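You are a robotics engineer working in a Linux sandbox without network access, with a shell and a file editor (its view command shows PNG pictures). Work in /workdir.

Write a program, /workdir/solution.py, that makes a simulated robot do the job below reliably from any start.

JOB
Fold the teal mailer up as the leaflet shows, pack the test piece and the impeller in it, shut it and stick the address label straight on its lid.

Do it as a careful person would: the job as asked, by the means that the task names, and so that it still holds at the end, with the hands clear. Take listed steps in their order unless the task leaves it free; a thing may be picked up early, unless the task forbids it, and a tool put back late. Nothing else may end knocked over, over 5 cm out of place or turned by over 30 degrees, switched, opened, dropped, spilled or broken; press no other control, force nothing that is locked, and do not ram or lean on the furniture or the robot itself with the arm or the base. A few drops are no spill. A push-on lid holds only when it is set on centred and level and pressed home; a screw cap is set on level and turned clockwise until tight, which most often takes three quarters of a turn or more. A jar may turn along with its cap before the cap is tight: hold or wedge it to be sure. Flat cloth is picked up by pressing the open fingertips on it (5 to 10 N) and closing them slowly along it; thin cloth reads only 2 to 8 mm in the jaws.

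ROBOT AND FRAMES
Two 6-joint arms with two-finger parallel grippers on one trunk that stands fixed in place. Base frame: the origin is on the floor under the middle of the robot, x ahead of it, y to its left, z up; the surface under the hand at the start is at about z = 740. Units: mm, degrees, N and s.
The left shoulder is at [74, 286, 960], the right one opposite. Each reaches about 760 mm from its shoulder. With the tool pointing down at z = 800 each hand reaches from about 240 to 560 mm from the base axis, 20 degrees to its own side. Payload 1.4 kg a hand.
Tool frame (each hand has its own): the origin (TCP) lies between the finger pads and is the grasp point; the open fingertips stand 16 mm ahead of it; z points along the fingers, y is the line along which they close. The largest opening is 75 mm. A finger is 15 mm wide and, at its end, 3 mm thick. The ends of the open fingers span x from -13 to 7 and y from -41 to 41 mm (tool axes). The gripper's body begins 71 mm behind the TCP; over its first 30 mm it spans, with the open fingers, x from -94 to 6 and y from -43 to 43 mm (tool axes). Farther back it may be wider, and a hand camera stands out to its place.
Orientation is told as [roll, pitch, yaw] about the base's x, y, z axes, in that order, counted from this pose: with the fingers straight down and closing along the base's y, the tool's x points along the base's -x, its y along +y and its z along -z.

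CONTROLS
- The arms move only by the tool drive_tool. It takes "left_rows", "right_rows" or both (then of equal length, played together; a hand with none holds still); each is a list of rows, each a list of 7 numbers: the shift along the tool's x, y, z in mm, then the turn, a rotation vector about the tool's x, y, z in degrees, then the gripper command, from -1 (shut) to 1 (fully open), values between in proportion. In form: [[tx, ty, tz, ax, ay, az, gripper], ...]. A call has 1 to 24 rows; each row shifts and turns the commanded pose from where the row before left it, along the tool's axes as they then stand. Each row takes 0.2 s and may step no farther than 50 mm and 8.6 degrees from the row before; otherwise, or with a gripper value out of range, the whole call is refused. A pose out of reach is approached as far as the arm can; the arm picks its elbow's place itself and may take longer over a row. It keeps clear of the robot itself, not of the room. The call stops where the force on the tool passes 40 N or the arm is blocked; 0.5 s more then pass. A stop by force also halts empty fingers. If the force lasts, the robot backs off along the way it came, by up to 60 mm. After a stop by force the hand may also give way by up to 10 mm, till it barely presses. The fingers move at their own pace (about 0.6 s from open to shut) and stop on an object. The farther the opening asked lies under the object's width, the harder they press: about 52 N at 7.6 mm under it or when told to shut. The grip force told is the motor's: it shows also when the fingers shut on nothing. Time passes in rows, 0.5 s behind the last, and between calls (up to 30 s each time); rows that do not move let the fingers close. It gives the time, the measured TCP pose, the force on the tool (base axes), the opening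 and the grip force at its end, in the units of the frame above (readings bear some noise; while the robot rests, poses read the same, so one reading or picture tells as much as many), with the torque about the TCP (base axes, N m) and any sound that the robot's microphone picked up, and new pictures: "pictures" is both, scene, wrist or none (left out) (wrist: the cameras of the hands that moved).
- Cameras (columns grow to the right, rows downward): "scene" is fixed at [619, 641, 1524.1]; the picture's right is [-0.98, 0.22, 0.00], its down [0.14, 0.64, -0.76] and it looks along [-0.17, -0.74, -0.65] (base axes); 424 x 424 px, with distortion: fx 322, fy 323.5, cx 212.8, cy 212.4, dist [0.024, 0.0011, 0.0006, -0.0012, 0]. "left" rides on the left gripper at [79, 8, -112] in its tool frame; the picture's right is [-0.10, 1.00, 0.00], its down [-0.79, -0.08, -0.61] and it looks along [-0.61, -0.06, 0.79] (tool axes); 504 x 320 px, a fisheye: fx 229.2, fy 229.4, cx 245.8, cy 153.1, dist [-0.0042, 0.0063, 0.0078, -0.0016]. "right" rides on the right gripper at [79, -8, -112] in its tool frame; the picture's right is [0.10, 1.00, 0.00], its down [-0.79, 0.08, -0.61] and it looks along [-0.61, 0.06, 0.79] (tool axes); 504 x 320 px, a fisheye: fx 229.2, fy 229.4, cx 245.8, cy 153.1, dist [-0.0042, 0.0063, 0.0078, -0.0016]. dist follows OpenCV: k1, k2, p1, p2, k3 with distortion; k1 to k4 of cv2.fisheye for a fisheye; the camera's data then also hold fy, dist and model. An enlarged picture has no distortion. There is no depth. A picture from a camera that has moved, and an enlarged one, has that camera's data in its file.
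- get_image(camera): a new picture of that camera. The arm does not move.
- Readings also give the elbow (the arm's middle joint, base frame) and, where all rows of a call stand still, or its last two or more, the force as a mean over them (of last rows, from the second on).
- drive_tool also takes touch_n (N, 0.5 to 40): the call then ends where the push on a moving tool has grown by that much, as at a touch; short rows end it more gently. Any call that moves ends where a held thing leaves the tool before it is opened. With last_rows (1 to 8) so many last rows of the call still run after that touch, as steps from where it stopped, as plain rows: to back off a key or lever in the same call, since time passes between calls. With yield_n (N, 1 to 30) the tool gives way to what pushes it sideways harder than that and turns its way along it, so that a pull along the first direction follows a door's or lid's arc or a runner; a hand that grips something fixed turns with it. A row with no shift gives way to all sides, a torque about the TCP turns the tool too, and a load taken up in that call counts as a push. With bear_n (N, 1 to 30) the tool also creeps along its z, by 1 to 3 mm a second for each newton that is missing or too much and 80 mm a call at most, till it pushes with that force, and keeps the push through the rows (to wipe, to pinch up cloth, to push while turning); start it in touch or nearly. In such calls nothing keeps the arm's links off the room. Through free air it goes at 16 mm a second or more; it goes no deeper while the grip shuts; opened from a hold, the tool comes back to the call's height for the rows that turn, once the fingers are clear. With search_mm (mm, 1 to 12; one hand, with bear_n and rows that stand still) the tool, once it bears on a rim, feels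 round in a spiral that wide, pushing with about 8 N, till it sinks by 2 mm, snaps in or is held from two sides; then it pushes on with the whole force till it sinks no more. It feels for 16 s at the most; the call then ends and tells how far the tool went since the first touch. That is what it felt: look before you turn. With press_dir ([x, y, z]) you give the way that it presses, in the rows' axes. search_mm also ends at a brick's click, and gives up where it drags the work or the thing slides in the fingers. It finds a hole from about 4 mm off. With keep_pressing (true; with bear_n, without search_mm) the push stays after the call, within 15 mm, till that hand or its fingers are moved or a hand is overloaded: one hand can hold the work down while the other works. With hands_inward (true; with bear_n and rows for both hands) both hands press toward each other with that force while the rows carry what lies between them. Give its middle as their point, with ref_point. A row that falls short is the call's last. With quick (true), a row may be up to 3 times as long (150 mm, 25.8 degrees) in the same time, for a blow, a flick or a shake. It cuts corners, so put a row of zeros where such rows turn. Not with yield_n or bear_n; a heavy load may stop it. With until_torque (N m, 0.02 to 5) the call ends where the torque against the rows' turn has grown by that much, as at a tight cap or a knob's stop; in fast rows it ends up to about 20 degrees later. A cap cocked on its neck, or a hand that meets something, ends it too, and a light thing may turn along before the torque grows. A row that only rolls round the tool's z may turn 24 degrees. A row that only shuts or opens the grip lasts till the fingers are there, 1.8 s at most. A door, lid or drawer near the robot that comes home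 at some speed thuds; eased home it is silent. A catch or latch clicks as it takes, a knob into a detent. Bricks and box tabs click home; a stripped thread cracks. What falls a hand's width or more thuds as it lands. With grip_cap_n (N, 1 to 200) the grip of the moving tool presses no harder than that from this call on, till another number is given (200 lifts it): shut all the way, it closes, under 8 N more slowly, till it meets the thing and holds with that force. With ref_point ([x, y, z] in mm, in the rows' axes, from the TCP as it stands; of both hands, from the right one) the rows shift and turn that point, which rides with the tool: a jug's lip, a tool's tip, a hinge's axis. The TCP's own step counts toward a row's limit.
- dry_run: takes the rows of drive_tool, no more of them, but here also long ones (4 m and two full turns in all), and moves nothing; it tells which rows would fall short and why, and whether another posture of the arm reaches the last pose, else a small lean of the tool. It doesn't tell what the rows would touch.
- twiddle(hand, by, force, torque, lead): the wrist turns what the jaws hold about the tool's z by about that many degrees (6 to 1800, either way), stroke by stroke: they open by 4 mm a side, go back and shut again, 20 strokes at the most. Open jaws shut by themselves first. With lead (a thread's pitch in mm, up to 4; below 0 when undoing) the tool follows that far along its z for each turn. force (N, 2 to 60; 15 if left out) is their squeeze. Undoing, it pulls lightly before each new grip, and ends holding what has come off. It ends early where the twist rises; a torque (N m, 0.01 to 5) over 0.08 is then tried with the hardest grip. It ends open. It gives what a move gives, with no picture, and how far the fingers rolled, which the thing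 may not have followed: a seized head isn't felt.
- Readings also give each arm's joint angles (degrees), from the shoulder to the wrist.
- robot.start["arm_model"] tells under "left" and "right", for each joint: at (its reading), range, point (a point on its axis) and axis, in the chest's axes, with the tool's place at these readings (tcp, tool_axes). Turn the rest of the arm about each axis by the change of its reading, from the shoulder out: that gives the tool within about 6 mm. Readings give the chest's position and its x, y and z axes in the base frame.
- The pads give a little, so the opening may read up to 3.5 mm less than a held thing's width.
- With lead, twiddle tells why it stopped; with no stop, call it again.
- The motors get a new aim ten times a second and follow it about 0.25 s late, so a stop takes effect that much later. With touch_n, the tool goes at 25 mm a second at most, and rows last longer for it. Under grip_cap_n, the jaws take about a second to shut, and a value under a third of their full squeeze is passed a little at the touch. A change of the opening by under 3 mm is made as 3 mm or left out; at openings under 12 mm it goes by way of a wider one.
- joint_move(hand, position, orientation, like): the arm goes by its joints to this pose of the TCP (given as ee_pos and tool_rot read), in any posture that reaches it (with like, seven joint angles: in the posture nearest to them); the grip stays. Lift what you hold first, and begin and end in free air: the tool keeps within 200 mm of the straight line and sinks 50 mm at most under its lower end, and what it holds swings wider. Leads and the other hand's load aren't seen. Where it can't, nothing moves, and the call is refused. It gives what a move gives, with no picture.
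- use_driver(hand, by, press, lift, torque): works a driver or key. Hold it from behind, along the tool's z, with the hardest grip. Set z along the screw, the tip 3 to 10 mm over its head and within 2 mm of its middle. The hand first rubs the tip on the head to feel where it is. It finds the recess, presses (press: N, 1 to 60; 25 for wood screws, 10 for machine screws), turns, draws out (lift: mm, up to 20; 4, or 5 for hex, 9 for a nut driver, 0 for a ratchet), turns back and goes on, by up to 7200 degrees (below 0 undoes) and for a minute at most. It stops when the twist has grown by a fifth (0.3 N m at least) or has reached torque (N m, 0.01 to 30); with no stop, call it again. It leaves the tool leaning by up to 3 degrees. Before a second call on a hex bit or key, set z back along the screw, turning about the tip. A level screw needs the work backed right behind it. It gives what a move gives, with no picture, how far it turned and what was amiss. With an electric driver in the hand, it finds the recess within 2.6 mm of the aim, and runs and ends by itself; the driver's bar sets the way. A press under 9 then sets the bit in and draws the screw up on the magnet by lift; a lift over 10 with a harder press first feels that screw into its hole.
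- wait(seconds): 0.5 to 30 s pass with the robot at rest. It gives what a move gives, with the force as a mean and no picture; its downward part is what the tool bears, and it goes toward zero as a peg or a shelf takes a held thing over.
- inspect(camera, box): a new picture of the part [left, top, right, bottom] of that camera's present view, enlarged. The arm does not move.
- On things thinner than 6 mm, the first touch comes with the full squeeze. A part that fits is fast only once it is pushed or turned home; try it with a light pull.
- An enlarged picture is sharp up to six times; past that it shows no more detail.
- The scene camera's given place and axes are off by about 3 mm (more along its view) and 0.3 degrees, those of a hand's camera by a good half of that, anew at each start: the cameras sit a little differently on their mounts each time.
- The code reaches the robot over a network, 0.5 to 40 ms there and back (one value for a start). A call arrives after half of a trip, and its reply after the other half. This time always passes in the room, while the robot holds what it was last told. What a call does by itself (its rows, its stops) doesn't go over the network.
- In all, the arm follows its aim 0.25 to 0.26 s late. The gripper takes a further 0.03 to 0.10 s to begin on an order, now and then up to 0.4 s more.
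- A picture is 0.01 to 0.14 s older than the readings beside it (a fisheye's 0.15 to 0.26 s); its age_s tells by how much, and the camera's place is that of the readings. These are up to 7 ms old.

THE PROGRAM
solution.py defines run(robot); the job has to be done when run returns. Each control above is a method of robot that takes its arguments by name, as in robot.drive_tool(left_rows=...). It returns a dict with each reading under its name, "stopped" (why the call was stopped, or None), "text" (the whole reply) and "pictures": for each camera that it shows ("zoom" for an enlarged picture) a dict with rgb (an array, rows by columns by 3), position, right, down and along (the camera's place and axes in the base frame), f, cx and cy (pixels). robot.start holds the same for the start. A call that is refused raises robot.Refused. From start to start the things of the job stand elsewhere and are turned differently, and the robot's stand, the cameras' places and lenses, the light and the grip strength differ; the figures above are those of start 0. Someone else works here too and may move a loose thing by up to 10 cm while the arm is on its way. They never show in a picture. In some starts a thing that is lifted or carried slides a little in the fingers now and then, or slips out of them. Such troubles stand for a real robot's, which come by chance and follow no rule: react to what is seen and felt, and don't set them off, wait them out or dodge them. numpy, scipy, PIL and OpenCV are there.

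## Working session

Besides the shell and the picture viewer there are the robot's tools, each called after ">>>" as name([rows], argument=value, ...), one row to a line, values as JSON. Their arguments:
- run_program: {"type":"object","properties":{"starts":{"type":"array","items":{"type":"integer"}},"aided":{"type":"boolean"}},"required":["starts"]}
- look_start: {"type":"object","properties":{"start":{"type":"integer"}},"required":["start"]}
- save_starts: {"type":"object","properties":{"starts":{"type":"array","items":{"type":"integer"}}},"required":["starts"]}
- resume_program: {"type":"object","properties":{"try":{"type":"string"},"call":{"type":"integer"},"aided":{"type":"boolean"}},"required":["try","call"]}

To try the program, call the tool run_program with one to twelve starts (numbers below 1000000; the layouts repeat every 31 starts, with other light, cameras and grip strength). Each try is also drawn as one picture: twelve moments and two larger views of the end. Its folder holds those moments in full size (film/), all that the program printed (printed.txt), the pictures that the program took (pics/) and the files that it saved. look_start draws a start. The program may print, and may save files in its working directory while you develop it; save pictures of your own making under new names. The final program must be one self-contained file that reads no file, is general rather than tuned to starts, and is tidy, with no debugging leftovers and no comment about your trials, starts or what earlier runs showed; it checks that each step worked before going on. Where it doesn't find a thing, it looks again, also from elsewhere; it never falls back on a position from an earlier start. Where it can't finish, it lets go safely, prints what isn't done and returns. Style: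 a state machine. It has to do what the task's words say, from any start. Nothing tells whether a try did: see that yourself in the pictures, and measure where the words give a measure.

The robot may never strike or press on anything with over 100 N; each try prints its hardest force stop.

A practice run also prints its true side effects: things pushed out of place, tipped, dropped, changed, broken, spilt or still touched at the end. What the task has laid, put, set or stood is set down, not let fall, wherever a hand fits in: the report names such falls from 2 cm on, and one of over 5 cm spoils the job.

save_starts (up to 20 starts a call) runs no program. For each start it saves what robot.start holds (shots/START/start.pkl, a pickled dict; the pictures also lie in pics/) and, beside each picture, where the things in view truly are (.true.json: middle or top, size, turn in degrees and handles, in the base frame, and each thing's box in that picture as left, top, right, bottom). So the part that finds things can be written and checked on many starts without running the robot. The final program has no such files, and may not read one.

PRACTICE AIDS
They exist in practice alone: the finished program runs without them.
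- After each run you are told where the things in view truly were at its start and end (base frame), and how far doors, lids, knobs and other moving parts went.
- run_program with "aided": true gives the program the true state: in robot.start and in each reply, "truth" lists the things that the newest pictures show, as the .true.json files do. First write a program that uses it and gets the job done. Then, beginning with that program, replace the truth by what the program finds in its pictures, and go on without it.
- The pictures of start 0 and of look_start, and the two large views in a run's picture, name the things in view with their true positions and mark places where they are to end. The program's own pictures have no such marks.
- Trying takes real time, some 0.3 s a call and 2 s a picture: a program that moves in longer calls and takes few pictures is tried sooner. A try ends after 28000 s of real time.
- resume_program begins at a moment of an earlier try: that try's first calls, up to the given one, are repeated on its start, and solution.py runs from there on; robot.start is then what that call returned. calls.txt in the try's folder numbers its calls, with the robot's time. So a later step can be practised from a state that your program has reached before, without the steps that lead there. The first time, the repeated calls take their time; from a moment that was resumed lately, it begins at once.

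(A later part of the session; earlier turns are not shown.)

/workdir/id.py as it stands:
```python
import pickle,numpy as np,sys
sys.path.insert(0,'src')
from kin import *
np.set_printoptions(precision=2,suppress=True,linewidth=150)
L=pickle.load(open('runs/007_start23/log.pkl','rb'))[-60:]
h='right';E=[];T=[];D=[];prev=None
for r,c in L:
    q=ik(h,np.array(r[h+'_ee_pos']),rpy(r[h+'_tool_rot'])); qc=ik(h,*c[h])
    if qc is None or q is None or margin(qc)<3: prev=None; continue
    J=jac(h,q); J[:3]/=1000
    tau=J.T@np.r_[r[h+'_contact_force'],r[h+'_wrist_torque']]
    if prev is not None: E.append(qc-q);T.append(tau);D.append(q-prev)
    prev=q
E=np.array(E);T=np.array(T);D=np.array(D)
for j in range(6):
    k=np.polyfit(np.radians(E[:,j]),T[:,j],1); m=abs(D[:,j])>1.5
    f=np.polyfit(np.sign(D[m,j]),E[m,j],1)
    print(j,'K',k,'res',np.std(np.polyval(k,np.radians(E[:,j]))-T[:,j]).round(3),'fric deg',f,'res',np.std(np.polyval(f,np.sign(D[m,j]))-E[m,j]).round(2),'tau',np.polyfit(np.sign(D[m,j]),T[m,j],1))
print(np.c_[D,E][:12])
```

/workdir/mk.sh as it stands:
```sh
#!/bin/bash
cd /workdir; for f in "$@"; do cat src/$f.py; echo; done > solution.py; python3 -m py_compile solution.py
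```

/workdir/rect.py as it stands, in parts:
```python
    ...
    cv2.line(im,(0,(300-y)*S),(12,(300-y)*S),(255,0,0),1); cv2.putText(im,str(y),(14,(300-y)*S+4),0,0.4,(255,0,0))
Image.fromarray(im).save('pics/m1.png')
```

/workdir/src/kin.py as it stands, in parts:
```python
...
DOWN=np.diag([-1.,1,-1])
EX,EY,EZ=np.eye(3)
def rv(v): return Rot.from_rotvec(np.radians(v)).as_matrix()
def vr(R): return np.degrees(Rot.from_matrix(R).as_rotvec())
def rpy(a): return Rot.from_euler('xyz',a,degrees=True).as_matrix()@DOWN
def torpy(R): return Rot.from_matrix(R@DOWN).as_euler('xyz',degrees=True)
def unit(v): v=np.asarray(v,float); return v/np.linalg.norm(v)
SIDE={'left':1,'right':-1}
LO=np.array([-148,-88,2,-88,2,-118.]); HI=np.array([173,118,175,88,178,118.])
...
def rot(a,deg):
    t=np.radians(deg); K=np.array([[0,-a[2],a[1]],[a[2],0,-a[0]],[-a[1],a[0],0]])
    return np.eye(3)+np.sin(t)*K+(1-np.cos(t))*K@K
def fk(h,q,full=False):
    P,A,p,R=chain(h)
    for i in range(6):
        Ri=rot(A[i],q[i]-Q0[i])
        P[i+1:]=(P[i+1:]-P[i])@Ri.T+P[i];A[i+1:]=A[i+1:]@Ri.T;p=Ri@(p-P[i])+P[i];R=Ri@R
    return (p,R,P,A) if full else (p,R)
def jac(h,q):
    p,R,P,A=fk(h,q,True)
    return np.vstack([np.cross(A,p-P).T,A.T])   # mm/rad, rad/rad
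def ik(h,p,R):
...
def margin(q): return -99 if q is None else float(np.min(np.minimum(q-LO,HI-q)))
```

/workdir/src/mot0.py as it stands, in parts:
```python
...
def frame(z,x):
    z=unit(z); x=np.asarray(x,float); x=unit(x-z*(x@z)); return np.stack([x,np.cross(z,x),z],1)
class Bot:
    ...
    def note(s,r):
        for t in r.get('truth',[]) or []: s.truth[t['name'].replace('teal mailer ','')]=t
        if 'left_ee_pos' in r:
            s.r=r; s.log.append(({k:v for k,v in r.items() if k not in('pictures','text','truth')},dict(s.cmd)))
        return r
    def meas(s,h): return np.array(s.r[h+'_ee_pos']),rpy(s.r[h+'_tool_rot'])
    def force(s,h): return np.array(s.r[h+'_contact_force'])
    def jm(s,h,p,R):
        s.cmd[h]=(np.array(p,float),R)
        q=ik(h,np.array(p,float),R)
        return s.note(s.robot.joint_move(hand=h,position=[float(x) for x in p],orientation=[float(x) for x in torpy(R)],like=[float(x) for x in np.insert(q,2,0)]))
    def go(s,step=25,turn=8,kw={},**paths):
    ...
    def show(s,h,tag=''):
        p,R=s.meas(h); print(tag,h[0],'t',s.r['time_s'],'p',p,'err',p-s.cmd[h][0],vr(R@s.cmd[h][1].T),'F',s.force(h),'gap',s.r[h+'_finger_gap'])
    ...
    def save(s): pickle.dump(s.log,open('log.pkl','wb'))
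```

```bash
cd /workdir; sed -i 's/007_start23/009_start23/; s/\[-60:\]/[-80:]/' id.py; python3 id.py; python3 - <<'E'
import pickle,numpy as np,sys,cv2
sys.path.insert(0,'/workdir/src')
from kin import *
from PIL import Image
V=pickle.load(open('runs/009_start23/views.pkl','rb'))
# rectify onto tool planes
im=Image.new('RGB',(1500,1500))
for i,(z,p,R,g,z2) in enumerate(V):
    S=4
    A,B=np.meshgrid(np.arange(-110,77.5,1/S),np.arange(-150,37.5,1/S))
    if i<2: A+=16; T=np.stack([A*0+4,A,B],-1)
    else: T=np.stack([A,A*0+(41 if g>0 else 3),B],-1)
    P=T@R.T+p; out=None
    for zz in (z,z2):
        d=P-zz['position']; w=d@zz['along']; u=(zz['f']*(d@zz['right'])/w+zz['cx']).astype('f4'); v=(zz['f']*(d@zz['down'])/w+zz['cy']).astype('f4')
        a=cv2.remap(zz['rgb'],u,v,cv2.INTER_CUBIC); m=(u>1)&(u<422)&(v>1)&(v<422)
        out=a if out is None else np.where(m[...,None],a,out)
    a=np.clip((out/255)**0.6*255*1.15,0,255).astype('uint8')
    for k in range(-140,100,20):
        x=int((k-A[0,0])*S); y=int((k-B[0,0])*S)
        cv2.line(a,(x,0),(x,750),(255,0,0) if k==0 else (255,150,150),1); cv2.line(a,(0,y),(750,y),(255,0,0) if k==0 else (255,150,150),1)
        cv2.putText(a,str(k),(x,745),0,.4,(200,0,0)); cv2.putText(a,str(k),(0,y),0,.4,(200,0,0))
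    im.paste(Image.fromarray(a),(750*(i%2),750*(i//2)))
im.save('pics/m1.png')
E
```

```text
0 K [-39.5  -0. ] res 0.221 fric deg [ 0.25 -0.01] res 0.09 tau [-0.21  0.  ]
1 K [-9.45  0.09] res 0.669 fric deg [ 0.85 -0.1 ] res 0.13 tau [-0.18  0.22]
2 K [-106.18   -0.3 ] res 1.221 fric deg [ 0.49 -0.16] res 0.22 tau [-1.13  0.09]
3 K [-8.06  0.01] res 1.12 fric deg [0.6  0.06] res 0.22 tau [-0.16 -0.02]
4 K [-5.67 -0.  ] res 0.154 fric deg [ 0.59 -0.12] res 0.12 tau [-0.07  0.01]
5 K [-7.41 -0.  ] res 0.126 fric deg [0.36 0.02] res 0.16 tau [-0.07 -0.  ]
[[ -0.07   3.83   5.55   9.72   0.06 -10.2   -0.15   0.71   0.31   0.51   0.51  -0.34]
 [  2.59  -6.67   2.01  -7.81   0.46   5.91   0.27  -0.97   0.53  -0.79   0.62   0.21]
 [ -6.17   2.98  -7.33  -1.11  -1.07   1.03  -0.25   0.72  -0.56  -0.3   -0.63   0.45]
 [  3.41  -0.04  10.62   9.54  -0.05   0.26   0.13   0.29   0.44   0.44  -0.4    0.24]
 [  0.88  -0.02  -9.3   -2.02  -1.6   -3.25   0.13   0.37  -0.61  -0.65  -0.72  -0.59]
 [ -2.07   5.4    8.93  -4.58   0.08  -0.41  -0.24   0.98   0.05  -0.43  -0.25  -0.04]
 [  0.94  -4.65  -5.82   5.38  -3.68   3.28   0.13  -0.99  -0.64   0.58  -0.7    0.3 ]
 [ -5.78   4.15   3.86  -6.68   6.43  -6.22  -0.22   0.79   0.25  -0.55   0.66  -0.26]
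 [  2.67  -6.79  -2.82   5.24  -6.33  -0.14   0.13  -0.61  -0.97   0.9   -0.76  -0.2 ]
 [  0.78   0.08  -4.95  -0.97  -0.08   6.8    0.17  -0.1   -0.34  -0.72   0.13   0.44]
 [ -2.09   7.97   2.67  -5.92   3.46   3.06  -0.2    0.84   0.28  -0.51   0.64   0.45]
 [  2.44   0.34   1.73   2.58   0.38   1.15   0.25   0.66   0.17   0.75   0.15   0.12]]
```

View /workdir/pics/m1.png

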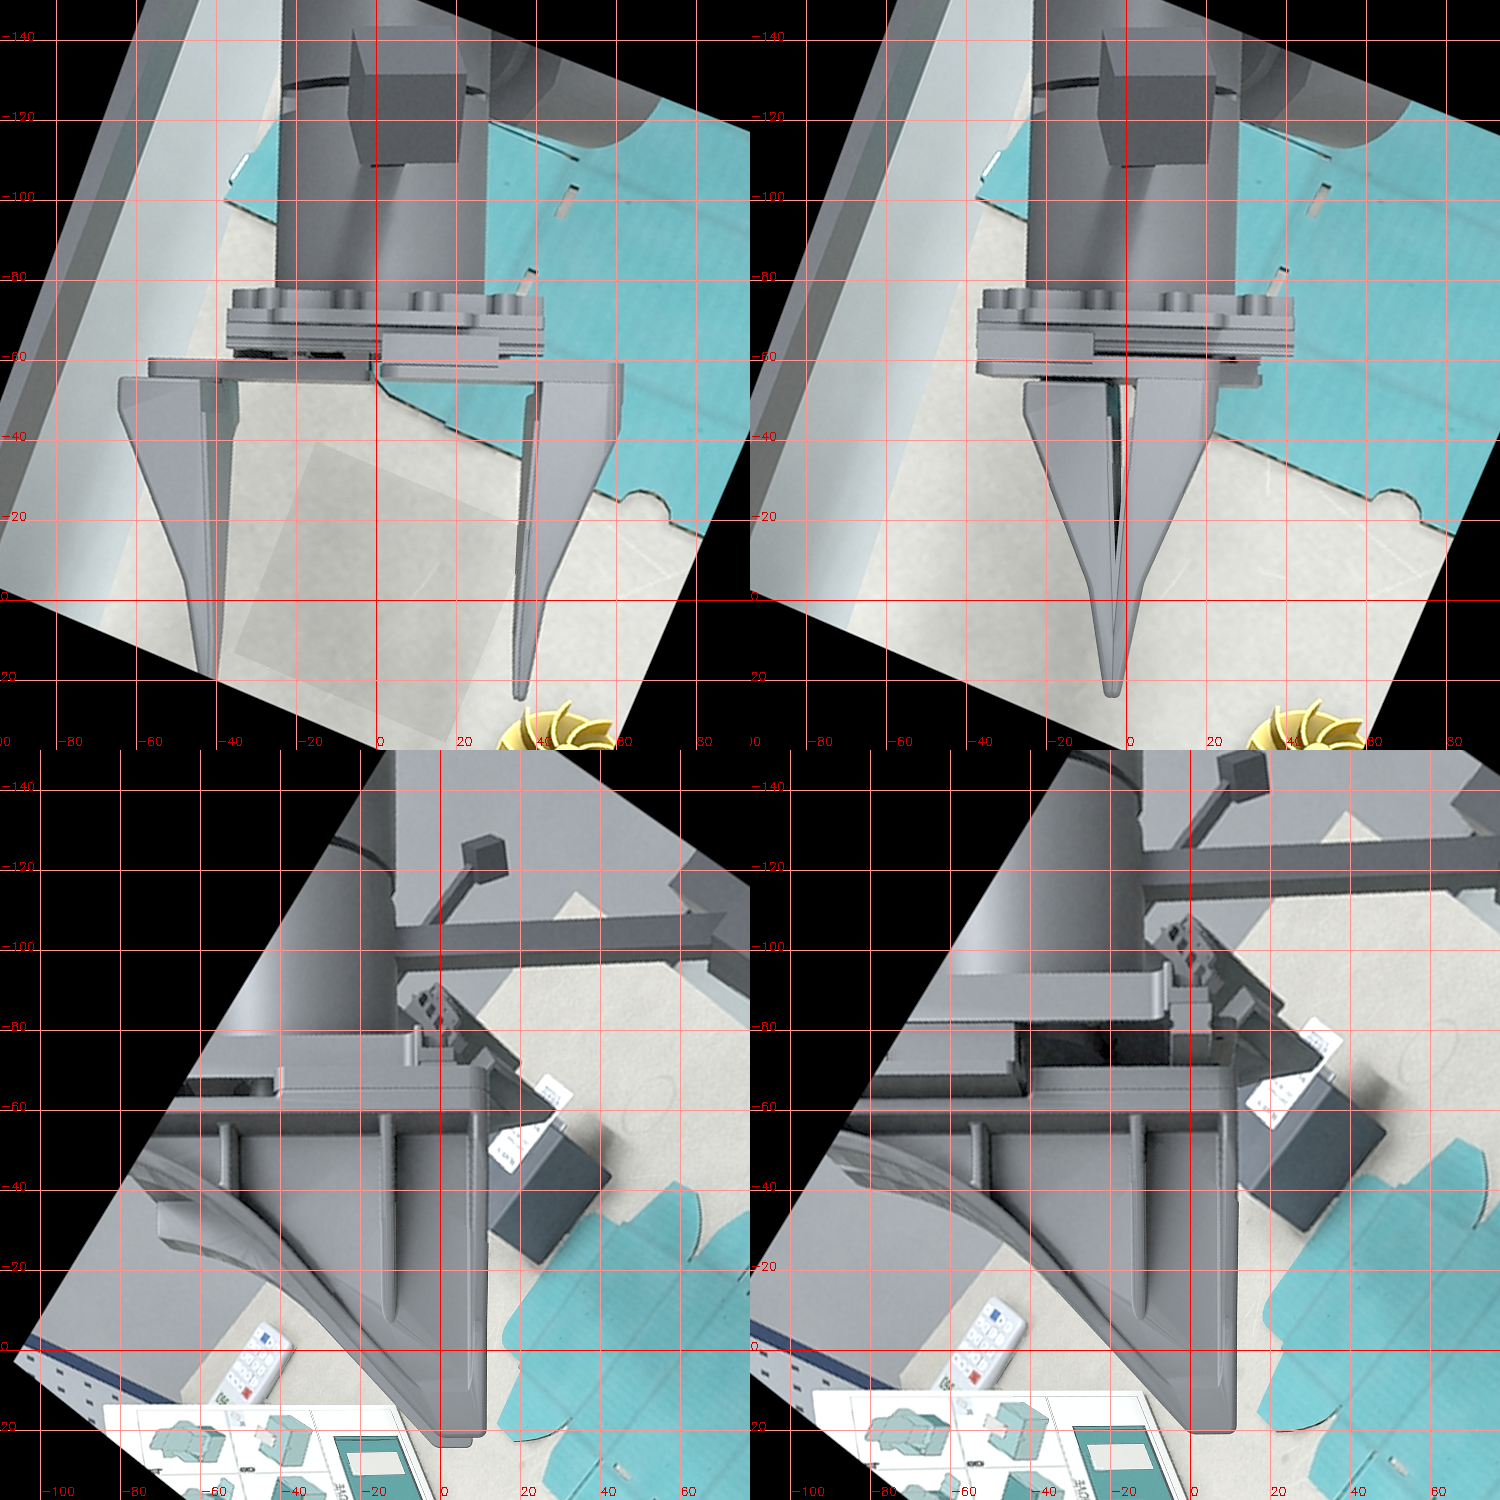

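```bash
cd /workdir; cat >> src/mot0.py <<'E'
    def box(s):
        t=s.truth['teal mailer']; return np.array([t['centre'][0],t['centre'][1],740.]),rot(EZ,t['yaw'])
    def angles(s,pic=True):
        if pic: s.note(s.robot.get_image(camera='scene'))
        t=s.truth['teal mailer']
        print('   box',t['centre'],t['yaw'],t['tilt'],{''.join(w[0] for w in k.split()):v['now'] for k,v in s.truth.items() if 'now' in v and abs(v['now'])>0.5})
def tip(p,R,y=0): return np.array(p,float)-R@[1,y,16],R
E
cat > src/e2.py <<'E'
def run(robot):
    b=Bot(robot); c,M=b.box()
    W=lambda *a: c+M@np.array(a,float)
    RL=rot(EZ,-30)@DOWN
    b.jm('right',[330,-250,900],DOWN)
    b.jm('left',*tip(W(-40,0,60),RL))
    b.go(left=[tip(W(-40,0,40),RL)+(-1,)]*3)
    for z in (20,10,5,0,-5,-10,-15,-20):
        b.go(left=[tip(W(-40,0,z),RL)]); b.show('left',z)
        q=ik('left',*b.meas('left')); J=jac('left',q); J[:3]/=1000
        print('    dq',np.round(ik('left',*b.cmd['left'])-q,2).tolist(),'tau',np.round(J.T@np.r_[b.force('left'),b.r['left_wrist_torque']],2).tolist())
    b.angles()
    # wedge under right inner wall, open jaws
    for al in (30,45):
        d=M@[-1,0,0]; z=d*np.cos(np.radians(al))-EZ*np.sin(np.radians(al))
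        for sg in (1,-1):
            R=frame(z,sg*np.cross(d,EZ)); print(al,sg,ik('right',*tip(W(240,0,0),R,38*np.sign(-R[2,1]))))
    b.save()
E
./mk.sh kin mot0 e2; python3 - <<'E'
import sys
sys.path.insert(0,'/workdir/src')
exec(open('/workdir/src/kin.py').read()+open('/workdir/src/mot0.py').read())
# feasibility of tool directions for the right arm
for P in ([420,-230,741],[300,0,741],[420,-100,800],[340,-230,741]):
    print(P)
    for al in (25,35,45,60,75):
        row=''
        for az in range(-180,180,15):
            d=rot(EZ,az)@EX; z=d*np.cos(np.radians(al))-EZ*np.sin(np.radians(al))
            m=[margin(ik('right',*tip(P,frame(z,sg*np.cross(d,EZ)),0)))>3 for sg in (1,-1)]
            row+=' %4s'%(str(az) if any(m) else '.')
        print(al,row)
E
```

```text
[420, -230, 741]
25     .    .    .    .    .    .    .  -75  -60  -45  -30  -15    .    .    .   45   60   75   90    .    .    .    .    .
35     .    .    .    .    .    .  -90  -75  -60  -45  -30  -15    0   15   30   45   60   75   90  105    .    .    .    .
45     .    .    .    .    .    .  -90  -75  -60  -45  -30  -15    0   15   30   45   60   75   90  105  120    .    .    .
60  -180 -165 -150 -135 -120 -105  -90  -75  -60  -45  -30  -15    0   15   30   45   60   75   90  105  120  135  150  165
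75  -180 -165 -150 -135 -120 -105  -90  -75  -60  -45  -30  -15    0   15   30   45   60   75   90  105  120  135  150  165
[300, 0, 741]
25     .    .    .    .    .    .    .    .    .    .  -30  -15    0   15   30    .    .   75   90  105  120  135    .    .
35     .    .    .    .    .    .    .    .    .  -45  -30  -15    0   15   30   45   60   75   90  105  120  135    .    .
45     .    .    .    .    .    .    .    .    .  -45  -30  -15    0   15   30   45   60   75   90  105  120  135  150    .
60  -180 -165 -150    .    . -105  -90  -75  -60  -45  -30  -15    0   15   30   45   60   75   90  105  120  135  150  165
75  -180 -165 -150 -135 -120 -105  -90  -75  -60  -45  -30  -15    0   15   30   45   60   75   90  105  120  135  150  165
[420, -100, 800]
25     .    .    .    .    .    .    .    .    .  -45  -30  -15    0   15   30   45   60   75   90  105    .    .    .    .
35     .    .    .    .    .    .    .    .  -60  -45  -30  -15    0   15   30   45   60   75   90  105    .    .    .    .
45     .    .    .    .    .    .    .    .  -60  -45  -30  -15    0   15   30   45   60   75   90  105  120    .    .    .
60     .    .    .    .    .    .    .  -75  -60  -45  -30  -15    0   15   30   45   60   75   90  105  120  135    .    .
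75  -180 -165 -150 -135 -120 -105  -90  -75  -60  -45  -30  -15    0   15   30   45   60   75   90  105  120  135  150  165
[340, -230, 741]
25     .    .    .    .    .    .  -90  -75  -60  -45  -30  -15    .    .    .   45   60   75   90  105  120    .    .    .
35     .    .    .    . -120 -105  -90  -75  -60  -45  -30  -15    .    .   30   45   60   75   90  105  120  135    .    .
45  -180    . -150 -135 -120 -105  -90  -75  -60  -45  -30  -15    0   15   30   45   60   75   90  105  120  135  150  165
60  -180 -165 -150 -135 -120 -105  -90  -75  -60  -45  -30  -15    0   15   30   45   60   75   90  105  120  135  150  165
75  -180 -165 -150 -135 -120 -105  -90  -75  -60  -45  -30  -15    0   15   30   45   60   75   90  105  120  135  150  165
```

>>> run_program(starts=[27], aided=true)

```text
start 27: the program ran to its end; ended at 10 s after 12 calls; force stops 0; side effects: sp box is still touched; picture: runs/010_start27/film.png
truly, at the start (base frame, mm): teal mailer middle [442.0, 0.0, 741.0], turned -81.0 degrees; test piece middle [318.0, 324.0, 749.0], turned 45.0 degrees; teal mailer inside top [446.0, 1.0, 743.0], turned -81.0 degrees; impeller middle [357.0, 427.0, 749.0], turned 162.0 degrees; address label middle [530.0, -287.0, 815.0], turned -92.0 degrees; teal mailer left front ear middle [338.0, 100.0, 741.0], turned to -0.0 degrees (shut 90.0, open 0.0); teal mailer left inner wall middle [410.0, 192.0, 741.0], turned to 0.0 degrees (shut 90.0, open 0.0); teal mailer left wall top middle [416.0, 158.0, 741.0], turned to 0.0 degrees (shut 90.0, open 0.0); teal mailer left outer wall middle [422.0, 124.0, 741.0], turned to -0.0 degrees (shut 90.0, open 0.0); teal mailer front wall middle [356.0, -14.0, 741.0], turned to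 0.0 degrees (shut 90.0, open 0.0); teal mailer left back ear middle [509.0, 128.0, 741.0], turned to 0.0 degrees (shut 90.0, open 0.0); teal mailer back wall middle [529.0, 15.0, 741.0], turned to -0.0 degrees (shut 90.0, open 0.0); label feeder middle [568.0, -288.0, 777.0], turned -92.0 degrees; teal mailer right inner wall middle [474.0, -191.0, 741.0], turned to 0.0 degrees (shut 90.0, open 0.0); teal mailer right front ear middle [376.0, -127.0, 741.0], turned to -0.0 degrees (shut 90.0, open 0.0); teal mailer left lid wing middle [597.0, 133.0, 741.0], turned to 0.0 degrees (shut 90.0, open 0.0)
truly, at the end (base frame, mm): teal mailer middle [442.0, 0.0, 741.0], turned -81.0 degrees; test piece middle [318.0, 324.0, 749.0], turned 45.0 degrees; teal mailer inside top [446.0, 1.0, 743.0], turned -81.0 degrees; impeller middle [357.0, 427.0, 749.0], turned 162.0 degrees; address label middle [530.0, -287.0, 815.0], turned -92.0 degrees; teal mailer left outer wall middle [422.0, 124.0, 741.0], turned to 0.0 degrees (shut 90.0, open 0.0); teal mailer back wall middle [529.0, 15.0, 741.0], turned to 0.0 degrees (shut 90.0, open 0.0); teal mailer front wall middle [356.0, -14.0, 741.0], turned to 0.0 degrees (shut 90.0, open 0.0); teal mailer left back ear middle [509.0, 128.0, 741.0], turned to 0.0 degrees (shut 90.0, open 0.0); teal mailer left front ear middle [338.0, 100.0, 741.0], turned to 0.0 degrees (shut 90.0, open 0.0); teal mailer left wall top middle [416.0, 158.0, 741.0], turned to -0.0 degrees (shut 90.0, open 0.0); teal mailer left inner wall middle [410.0, 192.0, 742.0], turned to -0.0 degrees (shut 90.0, open 0.0); teal mailer right outer wall middle [463.0, -123.0, 741.0], turned to 0.0 degrees (shut 90.0, open 0.0); teal mailer lid middle [614.0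, 29.0, 741.0], turned to -0.0 degrees (shut 90.0, open 0.0); teal mailer left lid wing middle [597.0, 133.0, 741.0], turned to 0.0 degrees (shut 90.0, open 0.0); teal mailer right back ear middle [547.0, -99.0, 741.0], turned to 0.0 degrees (shut 90.0, open 0.0)
truly, parts that move: teal mailer left front ear turns from 90 (shut) to 0 (open) degrees: -0 at the start, -0 to -0 on the way, 0 at the end; teal mailer left inner wall turns from 90 (shut) to 0 (open) degrees: 0 at the start, 0 to 0 on the way, -0 at the end; teal mailer left wall top turns from 90 (shut) to 0 (open) degrees: 0 at the start, 0 to 0 on the way, -0 at the end; teal mailer left outer wall turns from 90 (shut) to 0 (open) degrees: -0 at the start, -0 to -0 on the way, 0 at the end; teal mailer front wall turns from 90 (shut) to 0 (open) degrees: 0 at the start, 0 to 0 on the way, 0 at the end; teal mailer left back ear turns from 90 (shut) to 0 (open) degrees: 0 at the start, 0 to 0 on the way, 0 at the end; teal mailer back wall turns from 90 (shut) to 0 (open) degrees: -0 at the start, -0 to -0 on the way, 0 at the end; teal mailer right inner wall turns from 90 (shut) to 0 (open) degrees: 0 at the start, 0 to 0 on the way, 0 at the end
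20 l t 4.3 p [440.2  36.9 782.2] err [ 3.6 -2.1  6.2] [-0.5 -0.4  0.5] F [ 1.8 -0.2  2. ] gap 0.0
    dq [0.12, -0.01, 1.56, -0.94, 0.15, -0.37] tau [-0.44, -1.06, -0.78, -0.2, 0.15, 0.01]
10 l t 5.1 p [439.6  36.7 772.9] err [ 3.  -2.3  6.9] [-0.5 -0.4  0.5] F [ 5.2 -3.5  0.5] gap 0.0
    dq [0.07, 0.24, 1.24, -0.87, 0.15, -0.43] tau [-0.09, -1.32, -1.91, -1.41, -0.01, 0.07]
5 l t 5.9 p [439.9  37.7 766.9] err [ 3.3 -1.3  5.9] [-0.5 -0.4  0.4] F [ 7.  -4.4  1. ] gap 0.0
    dq [0.17, 0.29, 0.92, -0.6, 0.15, -0.23] tau [-0.25, -1.91, -2.59, -1.82, -0.03, 0.11]
0 l t 6.6 p [439.2  36.9 763.3] err [ 2.6 -2.1  7.3] [-0.5 -0.5  0.3] F [-3.9  3.   1.5] gap 0.0
    dq [0.04, 0.62, 0.61, -0.52, 0.14, -0.26] tau [-0.16, 0.32, 1.23, 1.26, -0.01, 0.02]
-5 l t 7.3 p [440.1  36.2 760.9] err [ 3.5 -2.8  9.9] [-0.7 -0.6  0.3] F [ 4.  -2.5  2.9] gap 0.0
    dq [0.06, 0.82, 0.88, -0.77, 0.23, -0.24] tau [-0.16, -2.18, -2.01, -0.98, -0.03, 0.07]
-10 l t 8.1 p [440.1  36.2 760.5] err [ 3.5 -2.8 14.5] [-0.7 -0.6  0.3] F [ 4.5 -2.6  4.1] gap 0.0
    dq [0.06, 1.28, 1.04, -1.4, 0.23, -0.24] tau [-0.23, -2.8, -2.39, -1.04, 0.01, 0.03]
-15 l t 8.8 p [439.6  35.7 760. ] err [ 3.  -3.3 19. ] [-0.6 -0.7  0.3] F [-3.2  2.9  6.1] gap 0.0
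    dq [-0.05, 1.78, 1.11, -1.98, 0.13, -0.35] tau [-0.27, -1.82, 0.11, 1.3, -0.0, -0.03]
-20 l t 9.5 p [439.8  35.9 759.8] err [ 3.2 -3.1 23.8] [-0.6 -0.7  0.3] F [-1.5  1.8  7. ] gap 0.0
    dq [-0.02, 2.28, 1.25, -2.62, 0.13, -0.32] tau [-0.35, -2.59, -0.66, 0.88, 0.08, 0.03]
   box [442.0, 0.0, 741.0] -81.0 0 {}
30 1 [-11.6  60.7  83.   67.6  35.8 143.1]
30 -1 [ -7.9  81.4  38.3  87.   34.  -31.2]
45 1 [ -6.5  49.6  94.7  50.7  47.1 158.5]
45 -1 [ -3.7  67.   58.8  66.5  46.4 -17.6]
```

```bash
cd /workdir; cat > src/mot1.py <<'E'
import json,pickle,time
from PIL import Image
np.set_printoptions(precision=1,suppress=True,linewidth=200)
KQ=np.array([80,80,80,10,10,10.]); FR=np.array([.25,.85,.55,.6,.6,.36])
def frame(z,x):
    z=unit(z); x=np.asarray(x,float); x=unit(x-z*(x@z)); return np.stack([x,np.cross(z,x),z],1)
class P:
    def __init__(s,p,R,g=None,F=(0,0,0),at=(1,0,16)):
        s.R=R; s.at=np.array(at,float); s.tip=np.array(p,float); s.p=s.tip-R@s.at; s.g=g; s.F=np.array(F,float)
class Bot:
    def __init__(s,robot):
        s.robot=robot; s.r=robot.start; s.log=[]; s.truth={}
        s.cmd={h:s.meas(h) for h in SIDE}; s.grip={h:min(1,s.r[h+'_finger_gap']/37.5-1) for h in SIDE}
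        s.des={h:P(*s.meas(h),at=(0,0,0)) for h in SIDE}; s.sg={h:np.zeros(6) for h in SIDE}
        s.note(robot.start)
    def note(s,r):
        for t in r.get('truth',[]) or []: s.truth[t['name'].replace('teal mailer ','')]=t
        if 'left_ee_pos' in r:
            s.r=r; s.log.append(({k:v for k,v in r.items() if k not in('pictures','text','truth')},dict(s.cmd)))
        return r
    def meas(s,h): return np.array(s.r[h+'_ee_pos']),rpy(s.r[h+'_tool_rot'])
    def force(s,h): return np.array(s.r[h+'_contact_force'])
    def jm(s,h,w):
        s.cmd[h]=(w.p,w.R); s.des[h]=w; s.sg[h]=np.zeros(6)
        q=ik(h,w.p,w.R)
        return s.note(s.robot.joint_move(hand=h,position=[float(x) for x in w.p],orientation=[float(x) for x in torpy(w.R)],like=[float(x) for x in np.insert(q,2,0)]))
    def go(s,step=20,turn=5,kw={},**paths):
        n=max(len(v) for v in paths.values())
        seq={h:[] for h in paths}
        for i in range(n):
            tg={h:v[min(i,len(v)-1)] for h,v in paths.items()}; cur=s.des
            m=max(1,*[int(np.ceil(max(np.linalg.norm(tg[h].p-cur[h].p)/step,np.linalg.norm(vr(cur[h].R.T@tg[h].R))/turn)-1e-6)) for h in paths])
            for h in paths:
                a,t=cur[h],tg[h]; qp=ik(h,a.p,a.R); a0=a.p+a.R@t.at
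                if t.g is not None: s.grip[h]=t.g
                for k in range(1,m+1):
                    f=k/m; R=a.R@rv(vr(a.R.T@t.R)*f); p=a0+(t.tip-a0)*f-R@t.at; F=a.F+(t.F-a.F)*f
                    q=ik(h,p,R)
                    if margin(q)<0: raise RuntimeError(f'reach {h} {p} {q}')
                    s.sg[h]=np.clip(s.sg[h]+(q-qp)/0.15,-1,1); qp=q
                    tau=jac(h,q).T@np.r_[F/1000,np.cross(R@t.at,F)/1000]
                    qc=np.clip(q+FR*s.sg[h]+np.degrees(tau/KQ),LO+.5,HI-.5)
                    seq[h].append(fk(h,qc)+(s.grip[h],))
                s.des[h]=t
        N=len(seq[h])
        for a in range(0,N,24):
            args={}
            for h in paths:
                rows=[];p,R=s.cmd[h]
                for p2,R2,g in seq[h][a:a+24]:
                    t,w=R.T@(p2-p),vr(R.T@R2); k=min(1,49.9/max(np.linalg.norm(t),1e-9),8.55/max(np.linalg.norm(w),1e-9))
                    rows.append([float(x) for x in [*t*k,*w*k,g]]);p,R=p+R@t*k,R@rv(w*k)
                args[h+'_rows']=rows; s.cmd[h]=(p,R)
            r=s.note(s.robot.drive_tool(**args,**kw))
            if r['stopped']: print('STOP',r['stopped']); break
        return r
    def show(s,h,tag=''):
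        p,R=s.meas(h); d=s.des[h]; print(tag,h[0],'t',s.r['time_s'],'tip',p+R@d.at,'err',p+R@d.at-d.tip,vr(R@d.R.T),'F',s.force(h),'gap',s.r[h+'_finger_gap'])
    def zoom(s,pt,half=35):
        p=s.robot.start['pictures'].get('scene') or SCENE
        c=np.array(pt)-p['position']; u=p['f']*c@p['right']/(c@p['along'])+p['cx']; v=p['f']*c@p['down']/(c@p['along'])+p['cy']
        u=np.clip(u,half,424-half);v=np.clip(v,half,424-half)
        return s.note(s.robot.inspect(camera='scene',box=[int(u-half),int(v-half),int(u+half),int(v+half)]))['pictures']['zoom']
    def save(s): pickle.dump(s.log,open('log.pkl','wb'))
    def box(s):
        t=s.truth['teal mailer']; return np.array([t['centre'][0],t['centre'][1],740.]),rot(EZ,t['yaw'])
    def angles(s,pic=True,half=60):
        if pic: s.zoom(s.box()[0],half)
        t=s.truth['teal mailer']
        print('   box',t['centre'],t['yaw'],t['tilt'],{''.join(w[0] for w in k.split()):v['now'] for k,v in s.truth.items() if 'now' in v and abs(v['now'])>0.5})
E
cat > src/e2.py <<'E'
def run(robot):
    b=Bot(robot); c,M=b.box()
    W=lambda *a: c+M@np.array(a,float)
    RL=rot(EZ,-60)@DOWN
    b.jm('left',P(W(-60,30,80),RL))
    b.go(left=[P(W(-60,30,40),RL,-1),P(W(-60,30,15),RL)]); b.show('left')
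    b.go(left=[P(W(-60,30,3),RL),P(W(-60,30,3),RL,F=(0,0,-10))]); b.show('left')
    al=32
    d=M@[0,1,0]; z=d*np.cos(np.radians(al))-EZ*np.sin(np.radians(al))
    for sg in (1,-1):
        R=frame(z,sg*np.cross(d,EZ)); at=(1,38.5*np.sign(-R[2,1]),16)
        q=ik('right',P(W(40,-135,0),R,at=at).p,R); print(q)
        if margin(q)>0: break
    b.jm('right',P(W(40,-135,70),R,at=at))
    b.go(right=[P(W(40,-135,20),R,at=at)]); b.show('right')
    b.go(right=[P(W(40,-135,0),R,at=at),P(W(40,-135,0),R,at=at,F=(0,0,-2))],step=5); b.show('right')
    for y in (-125,-115,-105,-95):
        b.go(right=[P(W(40,y,0),R,at=at,F=(0,0,-2)+2*d)],step=3); b.show('right',y); b.angles()
    for y,zz in ((-95,15),(-90,30),(-75,40),(-55,45)):
        b.go(right=[P(W(40,y,zz),R,at=at,F=1*d)],step=5); b.show('right',y); b.angles()
    b.go(right=[P(W(40,-135,60),R,at=at)],step=15); b.show('right',y); b.angles()
    b.save()
E
./mk.sh kin mot1 e2
cat > mont.py <<'E'
import sys,glob,numpy as np
from PIL import Image,ImageDraw
run=sorted(glob.glob('/workdir/runs/%s*'%sys.argv[1]))[-1]
pat=sys.argv[2] if len(sys.argv)>2 else 'zoom'
fs=sorted(glob.glob(run+'/pics/*%s.png'%pat)) if pat!='film' else sorted(glob.glob(run+'/film/*.png'))
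if len(sys.argv)>3: fs=eval('fs[%s]'%sys.argv[3]) if ':' in sys.argv[3] else [fs[int(i)] for i in sys.argv[3].split(',')]
nc=int(sys.argv[4]) if len(sys.argv)>4 else 4
sc=float(sys.argv[5]) if len(sys.argv)>5 else 1
ims=[Image.open(f).convert('RGB') for f in fs]; w,h=[int(x*sc) for x in ims[0].size]
M=Image.new('RGB',(w*min(nc,len(ims)),h*((len(ims)+nc-1)//nc)))
for i,(im,f) in enumerate(zip(ims,fs)):
    a=np.array(im.resize((w,h),Image.LANCZOS))/255; a=np.clip(a/np.percentile(a,99),0,1)**0.75
    im=Image.fromarray((a*255).astype('uint8')); ImageDraw.Draw(im).text((3,3),f.split('/')[-1],fill=(255,0,0)); M.paste(im,(w*(i%nc),h*(i//nc)))
M.save('/workdir/pics/m.png'); print(len(fs),M.size)
E
```

```text
(no output)
```

>>> run_program(starts=[27], aided=true)

```text
start 27: the program ran to its end; ended at 20 s after 24 calls; force stops 0; side effects: sp box is still touched; picture: runs/011_start27/film.png
truly, at the start (base frame, mm): teal mailer middle [442.0, 0.0, 741.0], turned -81.0 degrees; test piece middle [318.0, 324.0, 749.0], turned 45.0 degrees; teal mailer inside top [446.0, 1.0, 743.0], turned -81.0 degrees; impeller middle [357.0, 427.0, 749.0], turned 162.0 degrees; address label middle [530.0, -287.0, 815.0], turned -92.0 degrees; teal mailer left front ear middle [338.0, 100.0, 741.0], turned to -0.0 degrees (shut 90.0, open 0.0); teal mailer left inner wall middle [410.0, 192.0, 741.0], turned to 0.0 degrees (shut 90.0, open 0.0); teal mailer left wall top middle [416.0, 158.0, 741.0], turned to 0.0 degrees (shut 90.0, open 0.0); teal mailer left outer wall middle [422.0, 124.0, 741.0], turned to -0.0 degrees (shut 90.0, open 0.0); teal mailer front wall middle [356.0, -14.0, 741.0], turned to 0.0 degrees (shut 90.0, open 0.0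); teal mailer left back ear middle [509.0, 128.0, 741.0], turned to 0.0 degrees (shut 90.0, open 0.0); teal mailer back wall middle [529.0, 15.0, 741.0], turned to -0.0 degrees (shut 90.0, open 0.0); label feeder middle [568.0, -288.0, 777.0], turned -92.0 degrees; teal mailer right inner wall middle [474.0, -191.0, 741.0], turned to 0.0 degrees (shut 90.0, open 0.0); teal mailer right front ear middle [376.0, -127.0, 741.0], turned to -0.0 degrees (shut 90.0, open 0.0); teal mailer left lid wing middle [597.0, 133.0, 741.0], turned to 0.0 degrees (shut 90.0, open 0.0)
truly, at the end (base frame, mm): teal mailer middle [442.0, 0.0, 741.0], turned -81.0 degrees; test piece middle [318.0, 324.0, 749.0], turned 45.0 degrees; teal mailer inside top [446.0, 1.0, 743.0], turned -81.0 degrees; impeller middle [357.0, 427.0, 749.0], turned 162.0 degrees; address label middle [530.0, -287.0, 815.0], turned -92.0 degrees; teal mailer left outer wall middle [422.0, 124.0, 741.0], turned to 0.0 degrees (shut 90.0, open 0.0); teal mailer left back ear middle [509.0, 128.0, 742.0], turned to 0.0 degrees (shut 90.0, open 0.0); teal mailer left wall top middle [416.0, 158.0, 742.0], turned to -0.0 degrees (shut 90.0, open 0.0); teal mailer back wall middle [529.0, 15.0, 741.0], turned to 0.0 degrees (shut 90.0, open 0.0); teal mailer left front ear middle [338.0, 100.0, 741.0], turned to 0.0 degrees (shut 90.0, open 0.0); teal mailer left inner wall middle [410.0, 192.0, 742.0], turned to -0.0 degrees (shut 90.0, open 0.0); teal mailer front wall middle [356.0, -14.0, 742.0], turned to -0.0 degrees (shut 90.0, open 0.0); teal mailer right front ear middle [376.0, -127.0, 742.0], turned to -0.0 degrees (shut 90.0, open 0.0); teal mailer left lid wing middle [597.0, 133.0, 741.0], turned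 to 0.0 degrees (shut 90.0, open 0.0); teal mailer lid middle [614.0, 29.0, 742.0], turned to -0.0 degrees (shut 90.0, open 0.0); teal mailer right outer wall middle [463.0, -123.0, 742.0], turned to -0.0 degrees (shut 90.0, open 0.0)
truly, parts that move: teal mailer left front ear turns from 90 (shut) to 0 (open) degrees: -0 at the start, -0 to -0 on the way, 0 at the end; teal mailer left inner wall turns from 90 (shut) to 0 (open) degrees: 0 at the start, 0 to 0 on the way, -0 at the end; teal mailer left wall top turns from 90 (shut) to 0 (open) degrees: 0 at the start, 0 to 0 on the way, -0 at the end; teal mailer left outer wall turns from 90 (shut) to 0 (open) degrees: -0 at the start, -0 to -0 on the way, 0 at the end; teal mailer front wall turns from 90 (shut) to 0 (open) degrees: 0 at the start, 0 to 0 on the way, -0 at the end; teal mailer left back ear turns from 90 (shut) to 0 (open) degrees: 0 at the start, 0 to 0 on the way, 0 at the end; teal mailer back wall turns from 90 (shut) to 0 (open) degrees: -0 at the start, -0 to -0 on the way, 0 at the end; teal mailer right inner wall turns from 90 (shut) to 0 (open) degrees: 0 at the start, 0 to 0 on the way, 0 at the end
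 l t 2.8 tip [462.   64.  754.5] err [-0.3  0.1 -0.5] [-0.2  0.1  0.6] F [-5.5  3.3  3.2] gap 0.0
 l t 3.7 tip [461.9  62.8 742.9] err [-0.4 -1.2 -0.1] [-0.6  0.   0.5] F [-3.9  1.4 12.2] gap 0.0
[ 66.3  37.1 143.  -41.  135.5 -50.5]
 r t 6.6 tip [313.8 -63.8 756.2] err [-1.1 -3.1 -3.8] [-0.6  0.7 -0.2] F [-0.3 -3.1  3.8] gap 75.0
 r t 7.5 tip [314.5 -63.  754.2] err [-0.5 -2.3 14.2] [-0.6  0.6 -0.2] F [-0.2 -2.9  3. ] gap 75.0
-125 r t 8.8 tip [329.5 -57.6 761. ] err [ 4.7  1.5 21. ] [ 0.6 -0.6 -0.3] F [-2.6 -1.7  2.9] gap 75.0
   box [442.0, 0.0, 741.0] -81.0 0 {}
-115 r t 10.2 tip [337.3 -57.1 761.4] err [ 2.7  0.4 21.4] [ 0.5 -0.6 -0.4] F [-3.2 -1.9  3.3] gap 75.0
   box [442.0, 0.0, 741.0] -81.0 0 {}
-105 r t 11.6 tip [348.  -54.5 762.2] err [ 3.5  1.4 22.2] [ 0.6 -0.6 -0.3] F [-2.9 -1.9  3.1] gap 75.0
   box [442.0, 0.0, 741.0] -81.0 0 {}
-95 r t 12.9 tip [357.9 -55.6 760.5] err [ 3.5 -1.3 20.5] [ 0.4 -0.4 -0.4] F [-2.7 -2.   2.7] gap 75.0
   box [442.0, 0.0, 741.0] -81.0 0 {}
-95 r t 14.1 tip [358.9 -53.2 778.8] err [ 4.5  1.2 23.8] [ 0.9 -1.  -0.3] F [ 1.   2.6 -4.9] gap 75.0
   box [442.0, 0.0, 741.0] -81.0 0 {}
-90 r t 15.5 tip [363.6 -49.  796.2] err [ 4.2  4.6 26.2] [ 0.9 -1.4 -0.2] F [-0.4 -0.7 -3.9] gap 75.0
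   box [442.0, 0.0, 741.0] -81.0 0 {}
-75 r t 16.8 tip [379.3 -48.1 807.9] err [ 5.1  3.1 27.9] [ 1.2 -2.  -0.6] F [-0.7 -0.1 -3.4] gap 75.0
   box [442.0, 0.0, 741.0] -81.0 0 {}
-55 r t 18.4 tip [400.1 -46.5 811.9] err [ 6.1  1.6 26.9] [ 0.9 -2.1 -0.9] F [-2.8 -3.8  1.3] gap 75.0
   box [442.0, 0.0, 741.0] -81.0 0 {}
-55 r t 20.1 tip [317.5 -60.4 821.9] err [ 2.6  0.2 21.9] [ 0.3 -1.5 -0.7] F [ 2.5  3.8 -3.3] gap 75.0
   box [442.0, 0.0, 741.0] -81.0 0 {}
```

```bash
cd /workdir; python3 mont.py 011 zoom : 3
```

```text
9 (1272, 1272)
```

View /workdir/pics/m.png

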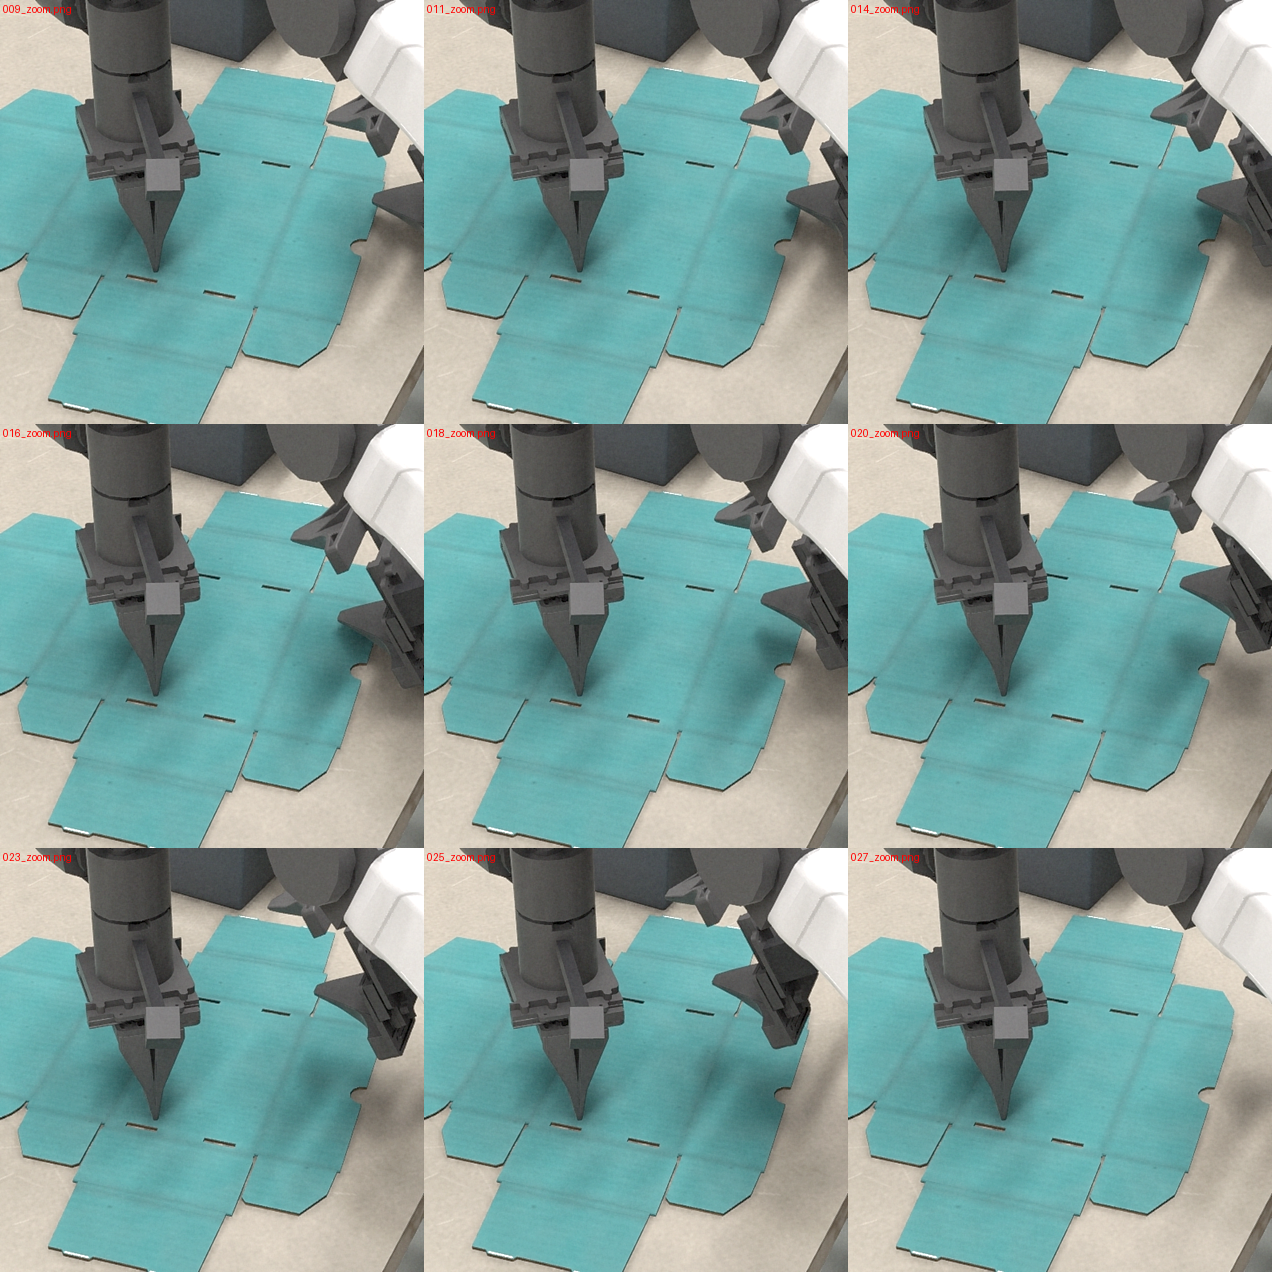

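```bash
cd /workdir; python3 - <<'E'
import pickle
L=pickle.load(open('runs/011_start27/log.pkl','rb'))
base=set(L[0][0])
for i,(r,c) in enumerate(L[:9]):
    print(i,{k:v for k,v in r.items() if k not in base},r['right_joint angles'])
E
python3 - <<'E'
# robot body: rectify scene pictures on plate plane
import pickle,numpy as np,cv2
from PIL import Image
ims=[]
for s in (9,24,5,11):
    p=pickle.load(open(f'/workdir/shots/{s}/start.pkl','rb'))['pictures']['scene']
    a=cv2.resize(np.clip((p['rgb']/255)**.6*280,0,255).astype('uint8'),(848,848),interpolation=cv2.INTER_CUBIC)
    def pr(X):
        d=np.array(X)-p['position']; x=d@p['right']/(d@p['along']); y=d@p['down']/(d@p['along']); k=1+p['dist'][0]*(x*x+y*y)
        return int((p['f']*x*k+p['cx'])*2),int((p['fy']*y*k+p['cy'])*2)
    z=873
    C=[(-100,-400,z),(120,-400,z),(120,400,z),(-100,400,z)]
    for i in range(4): cv2.line(a,pr(C[i]),pr(C[(i+1)%4]),(255,0,0))
    for x in (150,200,250,700,750,800): cv2.line(a,pr((x,-300,740)),pr((x,300,740)),(0,0,255))
    ims.append(a)
Image.fromarray(np.vstack([np.hstack(ims[:2]),np.hstack(ims[2:])])).save('/workdir/pics/m.png')
E
```

```text
0 {} [-24.0, 5.8, 0.0, 97.3, 77.5, 91.2, -23.9]
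1 {} [-24.0, 5.8, 0.0, 97.3, 77.5, 91.3, -23.9]
2 {"left joints allow a turn about the tool's z of": [90.0, -150.0]} [-23.9, 5.8, 0.0, 97.3, 77.5, 91.3, -23.9]
3 {"left joints allow a turn about the tool's z of": [90.0, -150.0]} [-23.9, 5.8, 0.0, 97.3, 77.5, 91.3, -23.9]
4 {} [66.0, 18.3, 0.0, 142.7, -22.1, 134.7, -50.0]
5 {"right joints allow a turn about the tool's z of": [80.0, 0.0]} [66.1, 32.2, 0.0, 143.5, -35.4, 135.3, -50.1]
6 {'right hand out of reach, approached as far as the arm can': "row 2 (row 2: the arm would meet the robot's body; short by 5.0 mm and 0.0 degrees)", "right joints allow a turn about the tool's z of": [80.0, 0.0]} [66.1, 32.8, 0.0, 143.3, -36.0, 135.3, -50.2]
7 {"right joints allow a turn about the tool's z of": [180.0, -10.0]} [64.1, 32.8, 0.0, 142.2, -38.2, 134.5, -52.7]
8 {"right joints allow a turn about the tool's z of": [180.0, -10.0]} [62.8, 33.3, 0.0, 141.3, -38.6, 133.7, -54.0]
```

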